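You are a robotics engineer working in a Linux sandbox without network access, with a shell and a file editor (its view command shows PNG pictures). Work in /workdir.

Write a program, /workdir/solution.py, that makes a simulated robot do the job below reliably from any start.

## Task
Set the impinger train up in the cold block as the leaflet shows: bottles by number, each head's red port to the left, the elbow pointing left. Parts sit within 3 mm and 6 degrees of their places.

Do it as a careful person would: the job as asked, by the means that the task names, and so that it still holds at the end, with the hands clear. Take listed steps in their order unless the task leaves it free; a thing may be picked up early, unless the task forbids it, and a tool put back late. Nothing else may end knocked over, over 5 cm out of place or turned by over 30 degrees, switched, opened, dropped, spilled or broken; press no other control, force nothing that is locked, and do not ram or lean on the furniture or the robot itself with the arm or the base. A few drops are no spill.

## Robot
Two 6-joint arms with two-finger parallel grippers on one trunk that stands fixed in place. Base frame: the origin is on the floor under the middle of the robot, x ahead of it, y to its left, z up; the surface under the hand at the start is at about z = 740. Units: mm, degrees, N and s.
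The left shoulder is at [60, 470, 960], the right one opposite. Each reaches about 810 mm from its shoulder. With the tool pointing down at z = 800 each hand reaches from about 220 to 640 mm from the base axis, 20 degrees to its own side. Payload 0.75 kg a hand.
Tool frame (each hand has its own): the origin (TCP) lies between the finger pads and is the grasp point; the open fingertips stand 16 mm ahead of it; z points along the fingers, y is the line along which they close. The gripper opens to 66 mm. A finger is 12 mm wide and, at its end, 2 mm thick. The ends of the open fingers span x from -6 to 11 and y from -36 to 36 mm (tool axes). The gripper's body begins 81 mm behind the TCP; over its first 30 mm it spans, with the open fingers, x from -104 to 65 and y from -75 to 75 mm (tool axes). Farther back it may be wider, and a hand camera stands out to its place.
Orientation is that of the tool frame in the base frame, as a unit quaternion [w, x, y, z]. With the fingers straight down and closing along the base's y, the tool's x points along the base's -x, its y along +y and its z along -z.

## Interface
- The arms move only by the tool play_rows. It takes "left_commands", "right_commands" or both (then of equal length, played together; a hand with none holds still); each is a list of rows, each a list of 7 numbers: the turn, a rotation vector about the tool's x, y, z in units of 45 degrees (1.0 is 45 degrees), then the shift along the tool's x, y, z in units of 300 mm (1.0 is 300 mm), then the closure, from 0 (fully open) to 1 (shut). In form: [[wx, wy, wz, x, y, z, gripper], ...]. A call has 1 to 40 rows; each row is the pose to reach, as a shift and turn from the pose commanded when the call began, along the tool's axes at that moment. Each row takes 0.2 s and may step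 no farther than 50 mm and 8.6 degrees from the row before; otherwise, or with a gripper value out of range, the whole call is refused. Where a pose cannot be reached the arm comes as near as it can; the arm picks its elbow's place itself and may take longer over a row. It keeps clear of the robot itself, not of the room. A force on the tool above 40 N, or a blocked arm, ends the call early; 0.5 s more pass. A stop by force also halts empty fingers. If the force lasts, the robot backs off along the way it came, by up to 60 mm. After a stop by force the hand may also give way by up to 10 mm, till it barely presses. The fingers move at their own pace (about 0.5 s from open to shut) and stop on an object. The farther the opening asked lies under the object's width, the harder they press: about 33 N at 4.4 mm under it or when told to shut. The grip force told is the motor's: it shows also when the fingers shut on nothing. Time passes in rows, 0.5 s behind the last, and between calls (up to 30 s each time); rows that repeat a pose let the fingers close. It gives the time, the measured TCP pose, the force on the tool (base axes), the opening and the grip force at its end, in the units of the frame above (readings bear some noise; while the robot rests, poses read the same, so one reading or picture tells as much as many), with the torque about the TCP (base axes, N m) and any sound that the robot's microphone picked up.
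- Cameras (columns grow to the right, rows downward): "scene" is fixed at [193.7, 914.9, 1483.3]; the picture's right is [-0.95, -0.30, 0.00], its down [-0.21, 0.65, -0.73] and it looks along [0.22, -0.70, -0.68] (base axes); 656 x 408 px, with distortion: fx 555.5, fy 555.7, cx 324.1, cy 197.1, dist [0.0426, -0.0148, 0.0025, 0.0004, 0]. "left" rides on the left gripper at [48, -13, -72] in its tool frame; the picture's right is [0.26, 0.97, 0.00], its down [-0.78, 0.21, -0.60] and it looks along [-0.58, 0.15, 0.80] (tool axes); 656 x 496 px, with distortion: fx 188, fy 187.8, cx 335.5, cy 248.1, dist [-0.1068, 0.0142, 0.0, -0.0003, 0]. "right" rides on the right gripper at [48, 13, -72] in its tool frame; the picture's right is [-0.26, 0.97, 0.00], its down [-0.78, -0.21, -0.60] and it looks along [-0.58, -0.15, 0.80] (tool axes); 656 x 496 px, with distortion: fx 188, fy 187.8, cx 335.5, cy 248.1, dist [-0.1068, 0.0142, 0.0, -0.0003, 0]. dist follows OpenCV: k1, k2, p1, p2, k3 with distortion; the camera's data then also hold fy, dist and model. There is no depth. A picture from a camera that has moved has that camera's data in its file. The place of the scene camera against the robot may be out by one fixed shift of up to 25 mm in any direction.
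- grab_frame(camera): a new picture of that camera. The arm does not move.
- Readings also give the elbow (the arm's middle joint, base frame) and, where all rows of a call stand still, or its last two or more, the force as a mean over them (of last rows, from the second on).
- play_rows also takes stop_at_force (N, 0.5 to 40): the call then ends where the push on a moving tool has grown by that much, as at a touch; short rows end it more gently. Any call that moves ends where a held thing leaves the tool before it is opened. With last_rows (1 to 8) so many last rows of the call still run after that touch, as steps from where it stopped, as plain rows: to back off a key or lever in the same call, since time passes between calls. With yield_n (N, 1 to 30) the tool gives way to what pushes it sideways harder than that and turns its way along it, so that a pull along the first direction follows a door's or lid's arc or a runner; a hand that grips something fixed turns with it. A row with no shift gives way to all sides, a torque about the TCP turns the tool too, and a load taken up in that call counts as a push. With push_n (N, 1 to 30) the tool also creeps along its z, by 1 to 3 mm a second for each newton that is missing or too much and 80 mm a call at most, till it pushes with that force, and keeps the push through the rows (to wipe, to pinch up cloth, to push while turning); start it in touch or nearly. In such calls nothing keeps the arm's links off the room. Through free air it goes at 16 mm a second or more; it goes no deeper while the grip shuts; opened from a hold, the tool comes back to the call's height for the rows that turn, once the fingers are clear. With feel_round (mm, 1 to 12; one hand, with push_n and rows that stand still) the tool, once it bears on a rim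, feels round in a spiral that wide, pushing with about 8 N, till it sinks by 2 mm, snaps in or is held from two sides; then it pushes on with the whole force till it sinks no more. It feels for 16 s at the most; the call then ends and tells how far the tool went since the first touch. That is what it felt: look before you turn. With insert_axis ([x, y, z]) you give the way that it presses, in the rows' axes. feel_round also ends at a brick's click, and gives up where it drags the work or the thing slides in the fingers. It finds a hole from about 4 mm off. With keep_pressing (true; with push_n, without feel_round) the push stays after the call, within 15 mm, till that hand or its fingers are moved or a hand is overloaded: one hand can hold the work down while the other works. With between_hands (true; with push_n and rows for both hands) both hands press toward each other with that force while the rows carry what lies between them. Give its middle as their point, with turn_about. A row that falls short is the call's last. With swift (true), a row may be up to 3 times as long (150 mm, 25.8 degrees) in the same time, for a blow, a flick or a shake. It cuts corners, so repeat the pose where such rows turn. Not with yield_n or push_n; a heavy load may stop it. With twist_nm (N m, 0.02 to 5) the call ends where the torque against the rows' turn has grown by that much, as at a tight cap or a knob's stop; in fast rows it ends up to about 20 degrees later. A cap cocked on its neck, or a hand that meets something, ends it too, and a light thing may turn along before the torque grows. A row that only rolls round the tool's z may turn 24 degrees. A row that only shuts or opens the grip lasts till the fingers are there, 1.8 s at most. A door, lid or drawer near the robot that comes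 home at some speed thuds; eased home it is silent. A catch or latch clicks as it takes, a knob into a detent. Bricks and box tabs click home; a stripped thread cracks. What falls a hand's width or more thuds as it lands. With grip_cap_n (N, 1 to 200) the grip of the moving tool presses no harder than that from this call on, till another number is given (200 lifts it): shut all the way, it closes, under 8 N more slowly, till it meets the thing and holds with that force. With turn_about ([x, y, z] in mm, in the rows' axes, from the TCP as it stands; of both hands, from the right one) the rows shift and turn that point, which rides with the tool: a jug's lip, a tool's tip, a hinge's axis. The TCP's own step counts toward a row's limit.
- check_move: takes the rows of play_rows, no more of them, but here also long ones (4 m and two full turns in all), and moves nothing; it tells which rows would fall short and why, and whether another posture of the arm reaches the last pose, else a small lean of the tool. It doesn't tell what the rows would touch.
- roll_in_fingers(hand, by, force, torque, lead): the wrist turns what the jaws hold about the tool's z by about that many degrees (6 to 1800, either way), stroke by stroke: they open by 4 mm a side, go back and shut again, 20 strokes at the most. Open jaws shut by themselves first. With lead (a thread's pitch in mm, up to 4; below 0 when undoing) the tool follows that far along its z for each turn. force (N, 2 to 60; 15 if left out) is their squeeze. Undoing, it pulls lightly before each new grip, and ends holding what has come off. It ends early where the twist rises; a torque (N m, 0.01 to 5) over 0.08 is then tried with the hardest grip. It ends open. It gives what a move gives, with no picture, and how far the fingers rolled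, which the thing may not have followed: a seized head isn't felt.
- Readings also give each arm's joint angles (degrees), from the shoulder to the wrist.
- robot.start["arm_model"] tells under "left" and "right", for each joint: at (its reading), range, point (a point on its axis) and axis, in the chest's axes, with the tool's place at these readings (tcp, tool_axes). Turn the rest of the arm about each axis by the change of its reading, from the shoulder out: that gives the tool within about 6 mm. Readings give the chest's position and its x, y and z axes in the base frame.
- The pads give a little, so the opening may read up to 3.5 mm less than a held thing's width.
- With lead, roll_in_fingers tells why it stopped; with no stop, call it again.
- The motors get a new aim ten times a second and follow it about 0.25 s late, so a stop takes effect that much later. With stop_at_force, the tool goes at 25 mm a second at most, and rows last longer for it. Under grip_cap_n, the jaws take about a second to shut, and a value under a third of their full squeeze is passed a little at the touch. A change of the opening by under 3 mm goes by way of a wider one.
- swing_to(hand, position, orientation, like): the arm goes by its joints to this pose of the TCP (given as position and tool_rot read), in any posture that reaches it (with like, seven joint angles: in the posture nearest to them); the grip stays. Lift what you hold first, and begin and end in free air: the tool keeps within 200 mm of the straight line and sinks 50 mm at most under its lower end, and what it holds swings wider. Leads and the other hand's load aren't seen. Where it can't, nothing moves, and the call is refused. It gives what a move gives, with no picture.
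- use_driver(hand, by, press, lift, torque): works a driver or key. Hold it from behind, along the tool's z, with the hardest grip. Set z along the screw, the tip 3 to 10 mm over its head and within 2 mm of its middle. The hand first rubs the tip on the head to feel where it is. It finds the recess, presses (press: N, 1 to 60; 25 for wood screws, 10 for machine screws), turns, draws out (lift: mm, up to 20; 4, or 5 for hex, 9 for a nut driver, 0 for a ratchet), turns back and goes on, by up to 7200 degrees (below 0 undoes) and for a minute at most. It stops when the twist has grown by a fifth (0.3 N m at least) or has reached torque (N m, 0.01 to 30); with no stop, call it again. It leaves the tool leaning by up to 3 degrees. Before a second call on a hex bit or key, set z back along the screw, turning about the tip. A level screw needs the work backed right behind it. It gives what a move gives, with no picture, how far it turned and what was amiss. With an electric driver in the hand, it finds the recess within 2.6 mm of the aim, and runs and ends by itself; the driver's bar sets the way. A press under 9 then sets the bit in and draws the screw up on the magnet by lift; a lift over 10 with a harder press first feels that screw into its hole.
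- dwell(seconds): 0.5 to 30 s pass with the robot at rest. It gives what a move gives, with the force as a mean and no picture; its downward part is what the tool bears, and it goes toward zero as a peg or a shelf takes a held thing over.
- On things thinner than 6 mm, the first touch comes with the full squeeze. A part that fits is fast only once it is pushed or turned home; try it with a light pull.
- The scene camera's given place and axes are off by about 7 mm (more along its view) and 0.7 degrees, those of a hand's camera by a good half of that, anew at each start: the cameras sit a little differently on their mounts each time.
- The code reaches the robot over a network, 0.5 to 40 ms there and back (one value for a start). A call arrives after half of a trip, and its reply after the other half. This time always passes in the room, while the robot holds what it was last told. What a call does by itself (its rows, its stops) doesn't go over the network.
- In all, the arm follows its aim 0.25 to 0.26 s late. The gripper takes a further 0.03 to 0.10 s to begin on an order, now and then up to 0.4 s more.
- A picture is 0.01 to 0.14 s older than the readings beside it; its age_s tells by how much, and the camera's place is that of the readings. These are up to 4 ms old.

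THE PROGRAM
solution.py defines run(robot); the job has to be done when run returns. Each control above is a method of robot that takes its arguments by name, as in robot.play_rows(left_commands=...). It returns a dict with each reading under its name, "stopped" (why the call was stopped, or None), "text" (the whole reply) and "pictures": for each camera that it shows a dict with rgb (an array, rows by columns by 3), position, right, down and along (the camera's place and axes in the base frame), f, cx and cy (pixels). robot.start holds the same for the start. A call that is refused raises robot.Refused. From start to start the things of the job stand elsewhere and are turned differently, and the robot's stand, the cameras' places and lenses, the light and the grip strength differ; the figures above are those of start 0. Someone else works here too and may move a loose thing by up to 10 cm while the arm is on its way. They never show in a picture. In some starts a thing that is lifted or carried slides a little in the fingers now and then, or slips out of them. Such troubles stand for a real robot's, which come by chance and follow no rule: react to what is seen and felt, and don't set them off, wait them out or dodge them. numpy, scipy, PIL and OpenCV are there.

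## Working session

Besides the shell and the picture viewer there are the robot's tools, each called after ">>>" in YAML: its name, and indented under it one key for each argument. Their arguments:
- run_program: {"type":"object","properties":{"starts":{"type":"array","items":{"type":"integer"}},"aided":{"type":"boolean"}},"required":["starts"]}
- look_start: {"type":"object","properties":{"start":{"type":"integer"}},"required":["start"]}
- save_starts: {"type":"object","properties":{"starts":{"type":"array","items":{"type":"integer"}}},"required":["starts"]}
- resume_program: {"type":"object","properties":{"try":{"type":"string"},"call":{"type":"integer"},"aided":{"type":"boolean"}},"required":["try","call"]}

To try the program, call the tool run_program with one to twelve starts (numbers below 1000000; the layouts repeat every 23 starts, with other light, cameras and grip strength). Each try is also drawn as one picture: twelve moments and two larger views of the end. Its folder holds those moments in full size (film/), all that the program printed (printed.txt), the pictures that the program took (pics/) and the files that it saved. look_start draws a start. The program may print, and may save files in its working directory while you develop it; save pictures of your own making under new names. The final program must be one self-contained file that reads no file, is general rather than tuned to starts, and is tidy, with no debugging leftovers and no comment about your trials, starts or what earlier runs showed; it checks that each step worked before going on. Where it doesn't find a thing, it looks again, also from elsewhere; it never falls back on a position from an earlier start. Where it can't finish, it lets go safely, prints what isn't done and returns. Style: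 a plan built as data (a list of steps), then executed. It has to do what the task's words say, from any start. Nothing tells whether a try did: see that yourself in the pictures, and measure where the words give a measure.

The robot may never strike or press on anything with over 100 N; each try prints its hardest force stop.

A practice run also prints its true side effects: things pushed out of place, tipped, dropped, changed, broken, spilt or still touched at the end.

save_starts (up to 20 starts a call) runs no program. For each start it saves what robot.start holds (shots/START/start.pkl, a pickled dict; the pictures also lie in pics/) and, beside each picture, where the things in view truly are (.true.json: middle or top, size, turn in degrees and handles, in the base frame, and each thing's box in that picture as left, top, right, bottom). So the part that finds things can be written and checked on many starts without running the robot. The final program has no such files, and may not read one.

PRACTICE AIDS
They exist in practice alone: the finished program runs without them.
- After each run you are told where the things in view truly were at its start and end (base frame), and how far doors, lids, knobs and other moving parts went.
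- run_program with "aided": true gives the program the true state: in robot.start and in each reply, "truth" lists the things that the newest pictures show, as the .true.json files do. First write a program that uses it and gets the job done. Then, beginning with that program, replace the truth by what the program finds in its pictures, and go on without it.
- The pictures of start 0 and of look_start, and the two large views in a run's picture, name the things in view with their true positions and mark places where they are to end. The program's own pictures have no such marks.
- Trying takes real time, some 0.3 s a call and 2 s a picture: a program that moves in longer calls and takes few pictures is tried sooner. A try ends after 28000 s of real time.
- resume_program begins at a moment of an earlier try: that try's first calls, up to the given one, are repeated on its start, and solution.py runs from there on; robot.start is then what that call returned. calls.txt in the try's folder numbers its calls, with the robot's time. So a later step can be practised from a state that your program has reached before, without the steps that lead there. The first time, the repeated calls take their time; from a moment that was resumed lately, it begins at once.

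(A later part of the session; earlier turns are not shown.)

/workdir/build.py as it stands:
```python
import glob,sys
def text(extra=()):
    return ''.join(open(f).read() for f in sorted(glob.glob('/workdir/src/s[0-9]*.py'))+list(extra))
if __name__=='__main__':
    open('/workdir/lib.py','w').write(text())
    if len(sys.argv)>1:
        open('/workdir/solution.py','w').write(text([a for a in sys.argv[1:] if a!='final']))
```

```bash
cd /workdir; cat src/s93_job.py
```

```text
# ---------------------------------------------------------------- finding and checking things

class Scout:
    """Takes the arms about, and keeps track of where things are."""
    PATIENCE = 2                   # the most checks that a thing gets in one step while nothing moves it

    def __init__(self, robot, plan):
        self.plan, self.belief = plan, Belief()
        self.arms = Arms(robot, self.belief)
        self.eyes, self.planner = Eyes(self.arms, self.belief), Planner(self.arms, self.belief)
        self.block, self.held, self.lost_at, self.rng = None, None, [], np.random.default_rng(0)
        self.checks = collections.Counter()        # how often each thing was checked from close by in this step

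    def go(self, hand, goal, alone=True):
        """Takes an arm to a posture; unless they are to meet, the other arm makes way first."""
        if joint_room(goal) < -1:
            raise Trouble(f"the {hand} arm can't reach there")
        if alone:
            self.park(OTHER[hand])
        with self.planner.trying(hand, self.belief.tool(hand, goal)):
            self.arms.travel(hand, self.planner.path(hand, goal))

    def park(self, hand):
        parked = own_side(hand, *PARKED)
        if norm(self.belief.tool(hand)[:3, 3] - parked[:3, 3]) > 60:
            self.go(hand, self.belief.posture(hand, parked), alone=False)

    def free_hands(self):
        return [hand for hand in HANDS if not self.held or hand != self.held.hand]

    def seated(self):
        return [step.thing for step in self.plan if step.thing]

    def loose(self, kinds=PARTS):
        """The parts that still lie or stand about."""
        return [t for t in self.belief.things if t.kind in kinds and not t.holder and t not in self.seated()]

    def middle(self, thing):
        return moved(self.belief.place(thing), thing.kind.shape.middle)

    def survey(self):
        """Finds the block and whatever else shows from above."""
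        for sideways in self.rng.uniform(-50, 50, 3) * (bool(self.block), 1, 1):
            views, higher = [], 70 * bool(self.seated())
            for hand in self.free_hands():
                for x, y, z, *turns in SURVEY:
                    with contextlib.suppress(Trouble):
                        self.go(hand, self.belief.posture(hand, own_side(hand, x, y + sideways, z + higher, *turns)))
                        views.append(self.eyes.shoot(hand))
                self.park(hand)
            if not self.block or self.block.doubts >= DOUBTS:
                self.find_block(views)
            if self.block in self.belief.things:
                self.eyes.review(views, self.loose() + self.eyes.of_kind(RACK) + self.eyes.of_kind(BOARD))
                self.eyes.find_all(views)
                if self.eyes.of_kind(RACK):
                    return
        if self.block not in self.belief.things:
            raise Trouble("the cold block is nowhere to be seen")

    def find_block(self, views):
        """Finds the block; if it has been moved, what sits in it has gone along."""
        old = self.block
        if old in self.belief.things:
            self.belief.remove(old)
        self.block = self.eyes.find_block(views) or old
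        for thing in self.seated() if self.block is not old else ():
            thing.pose, thing.doubts = self.block.pose @ inverse(old.pose) @ thing.pose, 0
            self.belief.loosen(thing, variances(3, 2))

    def visits(self, point, count, holder=None):
        """Takes the free hands' cameras to places from which they see a point closely, and yields the hand at each.

        If a hand holds what is to be seen, it stays where it is.
        """
        for hand, goal in self.planner.viewpoints(point, count, self.free_hands(), holder):
            try:
                self.go(hand, goal, not holder)
            except Trouble as trouble:
                print(f"left out a view: {trouble}")
            else:
                yield hand

    def places_to_search(self, kinds, everywhere):
        """Spots to look at closely, the likeliest first; None stands for the whole table from above."""
        yield from self.lost_at + [None] * bool(self.lost_at)
        suspects = sorted(self.eyes.suspects, key=lambda suspect: -suspect[0])
        yield from [seed for merit, kind, seed in suspects if merit > 0.5 and kind in kinds][:3]
        spots = [moved(rack.pose, np.array([x, 70, 20]) * np.sign(np.diag(rack.pose)[:3]))
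                 for rack in self.eyes.of_kind(RACK) for x in (140, -100, 20)]
        grid = [np.array([x, y, TABLE + 35]) for x in (320, 480, 640) for y in range(-640, 700, 160)] * everywhere
        grid.sort(key=lambda spot: norm(spot - (self.lost_at or [self.middle(self.block)])[0]))
        for spot in spots + [None] * everywhere + grid:
            yield None if spot is None else spot + self.rng.uniform(-1, 1, 3) * (25, 25, 10)

    def search(self, kinds, everywhere=False):
        """Looks for things of these kinds till none is lacking."""
        self.eyes.area = WHOLE_TABLE if self.lost_at or everywhere else WORKSPACE
        for spot in self.places_to_search(kinds, everywhere):
            if not any(map(self.eyes.lacking, kinds)) or (everywhere and self.loose(kinds)):
                break
            if spot is None:
                self.survey()
                continue
            views = [self.eyes.shoot(hand) for hand in self.visits(spot, 3)]
            if views:
                self.eyes.review(views, self.loose())
                self.eyes.find_all(views, PARTS)
        self.lost_at = []

    def lose(self, thing):
        self.lost_at.insert(0, np.r_[self.middle(thing)[:2], TABLE + 25])
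        self.eyes.vacated.append((thing.kind, self.middle(thing)))
        self.belief.remove(thing)
        for step in self.plan:
            if step.thing is thing:
                step.thing, step.done = None, False

    def confirm(self, thing, enough=2):
        """Looks at a thing from close by till enough views show it. False if they show it to be gone."""
        verdicts, views = [], []
        for hand in self.visits(self.middle(thing), enough + 2, thing.holder):
            verdicts.append(self.eyes.look(hand, [thing])[thing])
            views.append(self.eyes.latest)
            if verdicts.count(True) >= enough + verdicts.count(False):
                break
        self.checks[thing] += 1
        there = self.eyes.rediscover(views, thing) or verdicts.count(False) < max(1, 2 * verdicts.count(True))
        thing.doubts = 0 if there else thing.doubts
        return there

    def riders(self, step):
        """The steps whose parts sit on that of a step."""
        return [above for above in self.plan if above.thing and any(below is step for below, _ in above.anchors)]

    def covered(self):
        """The parts on which others sit."""
        return [step.thing for step in self.plan if self.riders(step)]

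    def settle_doubts(self):
        """Checks the things that pictures failed to show, and seeks anew those that are gone."""
        for thing in [self.block, *self.loose(), *self.seated()]:
            doubtful = thing.doubts >= DOUBTS and self.checks[thing] < self.PATIENCE and thing not in self.covered()
            if doubtful and not self.confirm(thing):
                print(f"the {thing.kind.name} is gone from where it was")
                if thing is self.block:
                    return self.survey()
                self.lose(thing)
        if self.lost_at:
            self.search(PARTS)


# ---------------------------------------------------------------- handling things

class Handler(Scout):
    """Picks things up, passes them on and puts them down."""

    def __init__(self, robot, plan):
        super().__init__(robot, plan)
        self.way_back = {hand: [] for hand in HANDS}       # tool poses by which a hand gets into free air
        self.rack_home = None                              # where the rack stood, once it has been slid away

    def withdraw(self, hand):
        while self.way_back[hand]:
            self.arms.line(hand, self.way_back[hand][0], step=12)
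            del self.way_back[hand][0]

    def back_off(self, hand):
        self.way_back[hand] = [self.belief.tool(hand) @ shift(z=-STAND_OFF)]
        self.withdraw(hand)

    def gripping(self, leg):
        return max(leg.grasp.hold.width - 6, EMPTY) < self.arms.width[leg.hand] < leg.grasp.hold.width + 3

    def doubt(self, thing, problem, checks=1):
        """Breaks off for a closer look at a thing, unless it has just had that many or others hide it."""
        if self.checks[thing] < checks and thing not in self.covered():
            thing.doubts = DOUBTS
            raise Trouble(f"the {thing.kind.name} {problem}")

    def approach(self, leg, alone=True, short=0):
        """Comes at a thing along the fingers, looking twice on the way."""
        hand, thing = leg.hand, leg.thing
        planned, seen = self.belief.place(thing), False

        def tool(back):
            return self.belief.place(thing) @ leg.reach @ shift(z=-back)

        self.go(hand, self.belief.posture(hand, tool(STAND_OFF)), alone)
        self.arms.open_to(hand, leg.grasp.opening)
        self.way_back[hand] = [tool(STAND_OFF)]
        for back in (25, short):
            verdict = self.eyes.look(hand, [thing])[thing]
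            seen = seen or verdict
            if verdict is False or not (seen or back > short or thing.holder):
                self.planner.failures += [(hand, tool(0))] * self.checks[thing]
                self.doubt(thing, "is not to be seen where it was", 1 if seen else self.PATIENCE)
            distance, angle = difference(thing.kind, self.belief.place(thing), planned, thing.kind.shape.middle)
            if distance > 10 or angle > 12:
                raise Trouble(f"the {thing.kind.name} has moved")
            with self.planner.trying(hand, tool(0)):
                self.arms.line(hand, tool(back))
                self.arms.trim(hand, tool(back), np.zeros(3), (1.3, 2), 2.0, 4)

    def take(self, leg, alone=True):
        """Grips a thing."""
        hand, thing = leg.hand, leg.thing
        self.approach(leg, alone)
        with self.planner.trying(hand, self.belief.tool(hand)):
            self.arms.shut(hand, leg.grasp.hold.width)
            if not self.gripping(leg):
                self.arms.open_to(hand, leg.grasp.opening)
                self.unsettle(thing, 4, 8)
                self.doubt(thing, "has escaped the fingers")

    def unsettle(self, thing, mm, degrees):
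        """Notes that a thing may have moved by about that much."""
        self.belief.loosen(thing, slack(thing, mm, degrees))
        del self.checks[thing]

    def sweep(self, leg):
        """Rolls a pack that lies flat onto its long edge, or drags it to where that can be done."""
        hand, thing = leg.hand, leg.thing
        self.approach(leg, short=3)
        tools = thing.pose @ leg.reach @ leg.sweep[[*range(len(leg.sweep)), -1, -1]]
        with self.planner.trying(hand, tools[0]):
            self.arms.bear_along(hand, tools[:1], [13])
            self.arms.open_to(hand, leg.grasp.hold.width - 4)
            thing.pose, thing.doubts = tools[-1] @ inverse(leg.reach), DOUBTS
            thing.pose = thing.pose if lies_flat(thing) else stood(thing.pose)
            self.unsettle(thing, 6, 6)
            forces = [6] * len(tools) if lies_flat(thing) else np.minimum(np.linspace(27, 2, len(tools) - 1), 13)
            try:
                self.arms.bear_along(hand, tools[1:], forces)
            finally:
                self.arms.play(hand, [self.belief.reading[hand] - SAG])
                self.arms.open_to(hand, OPENING)
                self.way_back[hand] = list(shift(z=12) @ self.belief.tool(hand) @ shifts(np.outer((0, -STAND_OFF), Z)))
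            self.withdraw(hand)
            if not self.confirm(thing):
                self.lose(thing)
                raise Trouble(f"the {thing.kind.name} has not gone along with the fingers")

    def slide(self, leg):
        """Slides the rack along. The fingers only cage it on the way, so that it stays flat on the table."""
        hand, rack = leg.hand, leg.thing
        self.checks[rack] = self.PATIENCE
        self.take(leg)
        self.rack_home = rack.pose if self.rack_home is None else self.rack_home
        start, goal = self.belief.tool(hand), rack.pose @ leg.reach @ leg.sweep[-1]
        pushed = self.planner.run_into(rack, goal @ inverse(leg.reach))
        with self.planner.trying(hand, start):
            try:
                self.arms.open_to(hand, self.arms.width[hand] + 6)
                self.arms.line(hand, goal, step=6)
                self.arms.shut(hand, WEB.width)
                came_along = self.gripping(leg)
            finally:
                tool = self.belief.tool(hand)
                rack.pose = shift(*(tool - start)[:2, 3]) @ rack.pose @ spin(2, -twist_in(tool, start))
                self.unsettle(rack, 3, 6)
                for thing in set(pushed) & set(self.loose()):
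                    self.unsettle(thing, 6, 15)
                    thing.doubts = DOUBTS
                self.arms.open_to(hand, OPENING)
                self.way_back[hand] = [tool @ shift(z=-STAND_OFF)]
            self.withdraw(hand)
            if not came_along:
                self.belief.remove(rack)
                self.survey()
                raise Trouble("the rack has not gone along with the fingers")
        self.confirm(rack)

    def hold(self, leg):
        """Notes that a thing now goes with a hand, whose fingers have squared and centred it."""
        thing, point = leg.thing, np.array(leg.grasp.hold.point, float)
        self.belief.hand_to(thing, leg.hand)
        skew = squaring([leg.grasp.hold], thing.pose[None, 1, :3])[0]
        thing.pose = thing.pose @ shift(*point) @ pose_of(np.r_[0, 0, 0, -skew]) @ shift(*-point)
        thing.pose = shift(y=-moved(thing.pose, point)[1]) @ thing.pose
        self.belief.loosen(thing, about(thing.pose, point, 1 + norm(skew) / 10, 3 + norm(skew) / 3))
        self.held, self.way_back[leg.hand], thing.doubts = leg, [], 0
        del self.checks[thing]

    def check_hold(self, watched=()):
        """Looks at the held thing, and at what else is watched, and notes how it sits in the fingers."""
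        leg = self.held
        verdicts = self.eyes.look(leg.hand, watched)
        if not self.gripping(leg):
            raise Trouble(f"the {leg.thing.kind.name} has slipped")
        if verdicts[leg.thing] is False:
            self.doubt(leg.thing, "doesn't sit in the fingers as it did")
        leg.grasp = Grasp(inverse(leg.thing.pose), leg.grasp.hold)
        return verdicts

    def pick_up(self, leg):
        if leg.sweep is not None:
            return self.slide(leg) if leg.thing.kind is RACK else self.sweep(leg)
        self.take(leg)
        self.hold(leg)
        for step in self.plan:
            if step.thing is leg.thing:
                step.thing, step.done = None, False
< truncated lines 306-396 >
..., which lies that far above home."""
        focus = thing.pose[:3, 3]

        def height():
            return -self.arms.miss(hand, home, focus)[2]

        drift = self.arms.sinking(hand, focus)[0]
        if self.arms.trim(hand, shift(*(rim * Z - HOVER * drift)) @ home, focus, (0.6, 3.5), 1.2, 10, 0.9) > 2:
            self.arms.command[hand] = None
            raise Trouble(f"the {thing.kind.name} can't be lined up")
        self.arms.sink(hand, focus, height() - rim + 7)
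        if height() > rim - 3 and may_feel:
            self.arms.feel(hand, 10, 4)
        if height() > rim - 3 or norm(self.arms.miss(hand, home, focus)[:2]) > 7:
            raise Trouble(f"the {thing.kind.name} didn't go in")
        self.arms.line(hand, shift(z=-2) @ home, step=5)

    def straighten(self, thing, turn):
        """Turns a part about the vertical where it sits."""
        room = self.planner.room([thing])
        picks = [(cost + 3 * leg.grasp.hold.flaw + 4 * (thing.pose @ leg.reach)[2, 2], leg)
                 for hand in HANDS for leg, cost, _ in self.planner.picks(thing, hand, room)]
        if not picks:
            raise Trouble(f"found no way to turn the {thing.kind.name}")
        leg = min(picks, key=lambda pick: pick[0])[1]
        try:
            self.take(leg)
            self.arms.roll(leg.hand, turn)
            thing.pose = thing.pose @ spin(2, turn)
        finally:
            self.jostled(self.seated())
            self.arms.open_to(leg.hand, leg.grasp.opening)
        self.withdraw(leg.hand)

    def get_clear(self, hand):
        """Brings a hand into free air; if it is stuck, it lets go and tries other ways."""
        for _ in range(2):
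            with contextlib.suppress(Trouble):
                return self.withdraw(hand)
        tool = self.belief.tool(hand)
        self.planner.failures.append((hand, tool))
        with contextlib.suppress(Trouble):
            if self.held and self.held.hand == hand:
                self.held.thing.doubts = DOUBTS
                return self.let_go(self.held.grasp.opening, 4, 10)
            return self.back_off(hand)
        self.way_back[hand] = []
        self.arms.line(hand, shift(z=STAND_OFF) @ tool)

    def recover(self):
        """Gets the hands clear and finds out what has become of the held thing."""
        for hand in HANDS:
            self.get_clear(hand)
        if not self.held:
            return
        leg, thing = self.held, self.held.thing
        self.arms.shut(leg.hand, 0)
        if self.arms.width[leg.hand] < EMPTY:
            self.held = None
            self.lose(thing)
        elif thing.doubts or not self.gripping(leg) or not self.eyes.look(leg.hand)[thing]:
            self.go(leg.hand, self.belief.posture(leg.hand, own_side(leg.hand, *SHOWING)))
            self.belief.loosen(thing, about(thing.pose, np.array(leg.grasp.hold.point), 4, 12))
            if self.confirm(thing):
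                point = moved(inverse(thing.pose), np.array([PAD_X, 0, 6.0]))
                changed = Hold(point, Z, self.arms.width[leg.hand] + 1, flaw=9)
                leg.grasp = Grasp(inverse(thing.pose), leg.grasp.hold if self.gripping(leg) else changed)
            else:
                self.put_down()


# ---------------------------------------------------------------- carrying out the plan

class Job(Handler):
    """Carries out the steps of a plan, and looks after each one."""
    ATTEMPTS, ROUNDS = 12, 4
    HARD, WORTH_IT = 5.0, 2.5      # the cost from which a pick is hard, and the gain for which a thing is put aside
    SLIDING = 5.0                  # the cost of sliding the rack away and back

    def in_the_way(self, rack, goal):
        """What must go before the rack slides to a pose; the parts that it leaves behind may be brushed."""
        way = (goal - rack.pose)[:3, 3]
        return [thing for thing in self.planner.run_into(rack, goal)
                if thing not in self.loose() or (self.middle(thing) - rack.pose[:3, 3]) @ way > 0]

    def past_rack(self, things, seat):
        """The cost of a way for one of the things if the rack is slid toward the robot first."""
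        for rack in self.eyes.of_kind(RACK):
            goal, middles = pulled(rack), np.array([self.middle(thing) for thing in things])
            blocking, gap = self.in_the_way(rack, goal), RACK.shape.distance(moved(inverse(rack.pose), middles)).min()
            if gap < 120 and set(blocking) <= set(self.loose()) - set(things):
                with self.planner.supposing([rack, *blocking], [(RACK.shape, goal)]):
                    return self.SLIDING + self.planner.route(things, seat)[0]
        return np.inf

    def rack_leg(self, rack, goal):
        """The leg that slides the rack to a pose; what lies in its way is put aside first."""
        for thing in set(self.in_the_way(rack, goal)) & set(self.loose()):
            legs = self.make_room([thing], None)
            if not legs:
                raise Trouble(f"the {thing.kind.name} can't be taken out of the rack's way")
            self.pick_up(legs[0])
            with self.planner.supposing((), [(RACK.shape, goal)]):
                self.put_down()
        return self.planner.slide(rack, goal)

    def rack_astray(self):
        """The rack, if it has been slid away and isn't back."""
        return [rack for rack in self.eyes.of_kind(RACK)
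                if self.rack_home is not None and norm((rack.pose - self.rack_home)[:3, 3]) > 20]

    def restore_rack(self):
        for rack in self.rack_astray():
            self.put_down()
            self.settle_doubts()
            self.slide(self.rack_leg(rack, self.rack_home))
        if self.rack_astray():
            raise Trouble("the rack is not back in its place")

    def make_room(self, things, seat):
        """The legs of a way for one of the things; what makes it hard is put aside first."""
        for _ in range(3):
            cost, legs = self.planner.route(things, seat)
            if cost < self.HARD + (0 if seat is None else 3 * HANDOVER_COST):
                break
            if seat is not None and self.past_rack(things, seat) + self.WORTH_IT < cost:
                return [self.rack_leg(rack, pulled(rack)) for rack in self.eyes.of_kind(RACK)]
            places, gains = [self.middle(t) for t in things] + ([] if seat is None else [seat[:3, 3]]), []
            for other in self.loose() + (self.seated() if np.isinf(cost) else []):
                near = norm(self.middle(other) - np.array(places), axis=1).min() < 170
                if near and other not in (*things, *self.covered()):
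                    with self.planner.supposing([other]):
                        gain = min(cost, 60) - self.planner.route(things, seat)[0] - 5 * (other.pose[2, 3] > TABLE + 40)
                    price, way = self.planner.route([other], None) if gain > self.WORTH_IT else (np.inf, [])
                    gains.append((gain - price - 10 * (other in self.seated()), way))
            gain, way = max(gains, key=lambda g: g[0], default=(0, []))
            if gain < self.WORTH_IT:
                break
            self.pick_up(way[0])
            self.put_down()
        else:
            legs = self.planner.route(things, seat)[1]
        return legs

    def hemmed_in(self, thing):
        """Whether the parts that are set in before a thing will make it much harder to get at."""
        if norm(self.middle(thing) - self.middle(self.block)) > 300:
            return False
        before = self.plan[:max(i for i, step in enumerate(self.plan) if step.kind is thing.kind)]
        others = [other for other in self.loose() if other is not thing]
        with self.planner.supposing(others):
            with self.planner.supposing((), [(step.kind.shape, nominal_seat(step, self.block)) for step in before]):
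                later = self.planner.route([thing], None)[0]
                later = min(later, self.past_rack([thing], None)) if later > self.SLIDING else later
            return later > self.HARD and later > self.planner.route([thing], None)[0] + self.WORTH_IT

    def clear_the_way(self):
        """Puts aside the parts that the train would hem in."""
        for thing in self.loose():
            if thing in self.belief.things and self.hemmed_in(thing):
                for leg in self.make_room([thing], None):
                    self.pick_up(leg)
                    self.put_down()

    def heed_sockets(self):
        """Notes how the heads whose ports are hidden are turned, from the two sockets that sit on each."""
        for step in self.plan:
            if step.thing and len(self.riders(step)) == 2:
                ends = [moved(inverse(step.thing.pose) @ above.thing.pose, np.outer(above.kind.sockets, X))
                        for above in self.riders(step)]
                red, blue = sorted((min(points, key=norm) for points in ends), key=lambda point: point[0])
                step.thing.pose = step.thing.pose @ spin(2, np.degrees(np.arctan2(*(blue - red)[1::-1])))

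    def faults(self, step):
        """Whether a step's part is out of its place, and by how much it is to be turned there."""
        self.heed_sockets()
        seat, turns = seat_of(step, self.block), len(step.kind.turns)
        twist = (twist_in(step.thing.pose, seat) + 180 / turns) % (360 / turns) - 180 / turns
        distance = min(norm((step.thing.pose - place)[:3, 3]) for place in (seat, nominal_seat(step, self.block)))
        astray = distance > 2.7 or angle_between(step.thing.pose[:3, 2], Z) > 6 or (turns == 2 and abs(twist) > 5)
        twisted = turns == 1 and abs(twist) > 4.2 and len(self.riders(step)) != 1
        return astray and not self.riders(step), -twist * twisted

    def accept(self, step, seen):
        """Checks a part that is in its place, from close by if it seems amiss, and notes the step as done."""
        thing, step.done = step.thing, False
        if not seen or any(self.faults(step)):
            self.belief.loosen(thing, variances(1, 2))
            if not self.confirm(thing, 3) and thing not in self.covered():
                self.lose(thing)
                raise Trouble(f"the {step.kind.name} is not in its place")
            if any(self.faults(step)):
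                raise Trouble(f"the {step.kind.name} doesn't sit right")
        step.done, self.planner.failures = True, []
        self.checks.clear()

    def do(self, step):
        """Brings a part to its place, planning anew each time that it has changed hands."""
        if self.held and self.held.thing.kind is not step.kind:
            self.put_down()
        self.settle_doubts()
        if step is not self.undone()[0]:
            return None
        if step.thing and not self.faults(step)[0]:
            if self.faults(step)[1]:
                self.straighten(step.thing, self.faults(step)[1])
            return self.accept(step, False)
        if not self.held:
            if not step.thing and not self.loose([step.kind]):
                self.search([step.kind], everywhere=True)
            things = [step.thing] if step.thing else self.loose([step.kind])
            if not things:
                raise Trouble(f"no {step.kind.name} is to be seen")
            for thing in () if step.thing else things:
                if difference(step.kind, thing.pose, seat_of(step, self.block))[0] < 8:
                    step.thing = thing
                    return self.accept(step, False)
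            legs = self.make_room(things, seat_of(step, self.block))
            if not legs:
                for thing in things:
                    if not self.confirm(thing):
                        self.lose(thing)
                raise Trouble(f"found no way to bring the {step.kind.name} to its place")
            self.pick_up(legs[0])
            if not self.held:
                return None
        for _ in range(5):
            legs = self.planner.route([self.held.thing], seat_of(step, self.block), self.held)[1]
            if len(legs) == 1:
                return self.accept(step, self.set_in(step))
            if not legs:
                break
            self.hand_over(legs[1])
        self.put_down()
        raise Trouble(f"found no good grasp on the {step.kind.name}")

    def persist(self, title, action):
        """Does something, and tries it anew after each trouble."""
        for count in range(self.ATTEMPTS):
            try:
                if count:
                    self.recover()
                return action()
            except Exception as trouble:
                print(f"{title}: {trouble}")
        raise Trouble(f"gave up on this: {title}")

    def prepare(self):
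        self.put_down()
        if not self.block:
            for hand in sorted(HANDS, key=lambda h: -SIDE[h] * self.belief.tool(h)[1, 3]):
                self.arms.swing(hand, posture(hand, own_side(hand, *PARKED)))
            self.survey()
            self.search(PARTS)
        self.settle_doubts()
        self.clear_the_way()

    def inspect(self):
        """Looks the whole train over from close by; a part that is amiss counts as not done."""
        self.jostled(self.seated())
        seen = set()
        for x in (-80, 80):
            for hand in self.visits(moved(self.block.pose, np.array([x, WELLS[0][1], 125])), 2):
                seen |= {thing for thing, verdict in self.eyes.look(hand).items() if verdict}
        self.settle_doubts()
        for step in reversed(self.plan):
            try:
                if step.thing:
                    self.accept(step, step.thing in seen or step.thing in self.covered())
            except Trouble as trouble:
                print(f"{step.title}: {trouble}")

    def undone(self):
        return [step for step in self.plan if not step.done]

    def run(self):
        self.persist("get ready", self.prepare)
        for _ in range(self.ROUNDS):
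            for _ in range(2 * len(self.plan)):
                for step in self.undone()[:1]:
                    self.persist(step.title, functools.partial(self.do, step))
                    if step.kind not in [later.kind for later in self.undone()]:
                        self.persist("slide the rack back", self.restore_rack)
            self.persist("look the train over", self.inspect)
            if not self.undone():
                break

    def leave(self):
        """Lays down whatever is still held, and takes both hands out of the way."""
        for _ in range(3):
            with contextlib.suppress(Trouble):
                self.recover()
                self.put_down()
                self.restore_rack()
                break
        for hand in HANDS:
            with contextlib.suppress(Trouble):
                self.park(hand)


def run(robot):
    job = Job(robot, build_plan())
    try:
        job.run()
    except Trouble as trouble:
        print(trouble)
    finally:
        job.leave()
        print("\n".join(f"not done: {step.title}" for step in job.undone()) or "the train is set up")
```

```bash
cd /workdir; export OMP_NUM_THREADS=1; python build.py final; python -m py_compile solution.py && echo ok; wc solution.py; python unused.py; grep -n -i -E "open\(|pickle|truth|import |imwrite|imread|np\.load|\.save|debug|trial|TODO|start [0-9]|earlier run" solution.py | head -40; sed -n 1,60p solution.py
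```

```text
ok
  3133  19447 162056 solution.py
unused []
undefined set()
lines 3133 over 130: 0 over 120: 27
7:import collections
8:import contextlib
9:import copy
10:import functools
11:import itertools
12:from dataclasses import dataclass
14:import cv2
15:import numpy as np
16:from scipy.spatial import ConvexHull, KDTree
17:from scipy.spatial.transform import Rotation
"""Sets the impinger train up in the cold block.

The hand cameras find every part and calibrate both arms against the parts' outlines. Each step
of the plan picks one part, passes it between the hands where reach or its resting pose needs
that, sets it in its place and checks it in a picture. Units: mm, degrees, N.
"""
import collections
import contextlib
import copy
import functools
import itertools
from dataclasses import dataclass

import cv2
import numpy as np
from scipy.spatial import ConvexHull, KDTree
from scipy.spatial.transform import Rotation

cv2.setNumThreads(1)
norm = np.linalg.norm
RAD = np.pi / 180
TABLE = 740.0


class Trouble(Exception):
    """Something did not go as planned; the step may be tried anew."""


# ---------------------------------------------------------------- rigid motions

def shift(x=0.0, y=0.0, z=0.0):
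    pose = np.eye(4)
    pose[:3, 3] = x, y, z
    return pose


def spin(axis, angle):
    """Turn about the x, y or z axis (0, 1, 2); takes one angle or an array of them."""
    angle = np.asarray(angle, float) * RAD
    pose = np.zeros(angle.shape + (4, 4))
    i, j = (axis + 1) % 3, (axis + 2) % 3
    pose[..., axis, axis] = pose[..., 3, 3] = 1
    pose[..., i, i] = pose[..., j, j] = np.cos(angle)
    pose[..., j, i] = np.sin(angle)
    pose[..., i, j] = -np.sin(angle)
    return pose


def pose_of(twist):
    """Pose from a shift and a rotation vector."""
    pose = shift(*twist[:3])
    pose[:3, :3] = cv2.Rodrigues(np.asarray(twist[3:6], float) * RAD)[0]
    return pose


def poses_of(twists):
    poses = np.tile(np.eye(4), (len(twists), 1, 1))
    poses[:, :3, :3], poses[:, :3, 3] = Rotation.from_rotvec(twists[:, 3:], degrees=True).as_matrix(), twists[:, :3]
    return poses
```

```bash
cd /workdir; sed -n 300,400p src/s93_job.py
```

```text
            return self.slide(leg) if leg.thing.kind is RACK else self.sweep(leg)
        self.take(leg)
        self.hold(leg)
        for step in self.plan:
            if step.thing is leg.thing:
                step.thing, step.done = None, False
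        self.way_back[leg.hand] = list(shifts(leg.way_out) @ self.belief.tool(leg.hand))
        self.withdraw(leg.hand)
        self.check_hold()

    def hand_over(self, leg):
        giver, before = self.held, self.held.grasp.pose
        self.go(giver.hand, self.belief.posture(giver.hand, leg.offer))
        self.check_hold()
        if not alike(giver.grasp.pose, before):
            raise Trouble(f"the {leg.thing.kind.name} has slid in the fingers")
        self.take(leg, alone=False)
        self.hold(leg)
        self.arms.open_to(giver.hand, giver.grasp.opening)
        self.back_off(giver.hand)
        self.check_hold()

    def let_go(self, opening, mm=1.5, degrees=2.5):
        """Opens the fingers and backs off; the thing may settle by about mm and degrees."""
        hand, thing = self.held.hand, self.held.thing
        self.arms.open_to(hand, opening)
        self.held = None
        self.belief.hand_to(thing, None)
        self.unsettle(thing, mm, degrees)
        self.back_off(hand)

    def put_down(self):
        """Lays the held thing, if there is one, on a free spot of the table."""
        if not self.held:
            return
        hand, thing = self.held.hand, self.held.thing
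        tool, opening = self.planner.resting_place(self.held)
        self.go(hand, self.belief.posture(hand, shift(z=60) @ tool))
        self.way_back[hand] = [shift(z=60) @ tool]
        self.arms.line(hand, tool)
        self.arms.trim(hand, tool, thing.pose[:3, 3], (5, 2), 2, 3)
        self.let_go(opening, 4, 10)
        if not self.eyes.look(hand, [thing])[thing]:
            thing.doubts = DOUBTS

    def set_in(self, step):
        """Takes the held part down its way in and lets go; on later tries it is pressed a little."""
        hand, thing, kind = self.held.hand, self.held.thing, step.kind
        below = [(anchor.thing if anchor else self.block) for anchor, _ in step.anchors]
        _, (drop, lean), turn, opening = self.planner.placing(
            hand, self.held.grasp, kind, seat_of(step, self.block), self.planner.room())

        def part(x, z):
            return seat_of(step, self.block) @ shift(x, 0, z) @ spin(0, lean) @ spin(2, turn)

        def tool(x, z):
            return part(x, z) @ inverse(thing.pose)

        self.go(hand, self.belief.posture(hand, tool(*kind.way_in[0])))
        for station in kind.way_in:
            before = thing.pose
            if station is not kind.way_in[0]:
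                self.arms.line(hand, tool(*station))
                self.arms.trim(hand, tool(*station), thing.pose[:3, 3], (1.5, 3.5), 1.5, 3)
            self.way_back[hand].insert(0, tool(*station))
            verdicts = self.check_hold(below)
            for base in below:
                if verdicts[base] is False:
                    self.doubt(base, "is not to be seen where it was")
            if not alike(inverse(thing.pose), inverse(before)):
                raise Trouble(f"the {kind.name} has slid in the fingers")
        step.tries += 1
        home, rim = part(0, drop), kind.way_in[-1][1] - HOVER - drop
        with self.planner.trying(hand, tool(0, drop)):
            try:
                self.sink_in(hand, thing, tool(0, drop), rim, below == [self.block] or step.tries > 2)
            finally:
                self.jostled(below)
            self.arms.press(hand, 4 * (step.tries > 2 and not drop), thing.pose[:3, 3])
            self.check_hold(below)
            angle = difference(kind, self.belief.place(thing), home)[1]
            if (self.belief.place(thing) - home)[2, 3] > max(rim - 3, 6) or angle > 25:
                raise Trouble(f"the {kind.name} has caught on the rim")
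        step.thing = thing
        self.let_go(opening, 1.5, 2.5 + angle / 2)
        if drop:
            thing.pose = seat_of(step, self.block) @ spin(2, turn)
        return self.eyes.look(hand, [thing])[thing]

    def jostled(self, things):
        """Notes that seated parts may have been shifted and turned a little."""
        for thing in things:
            if thing is not self.block:
                self.belief.loosen(thing, variances((0.3, 0.3, 0.05), (0.2, 0.2, 2)))

    def sink_in(self, hand, thing, home, rim, may_feel):
        """Lines a part up over its place and lets it sink past the rim, which lies that far above home."""
        focus = thing.pose[:3, 3]

        def height():
            return -self.arms.miss(hand, home, focus)[2]
```

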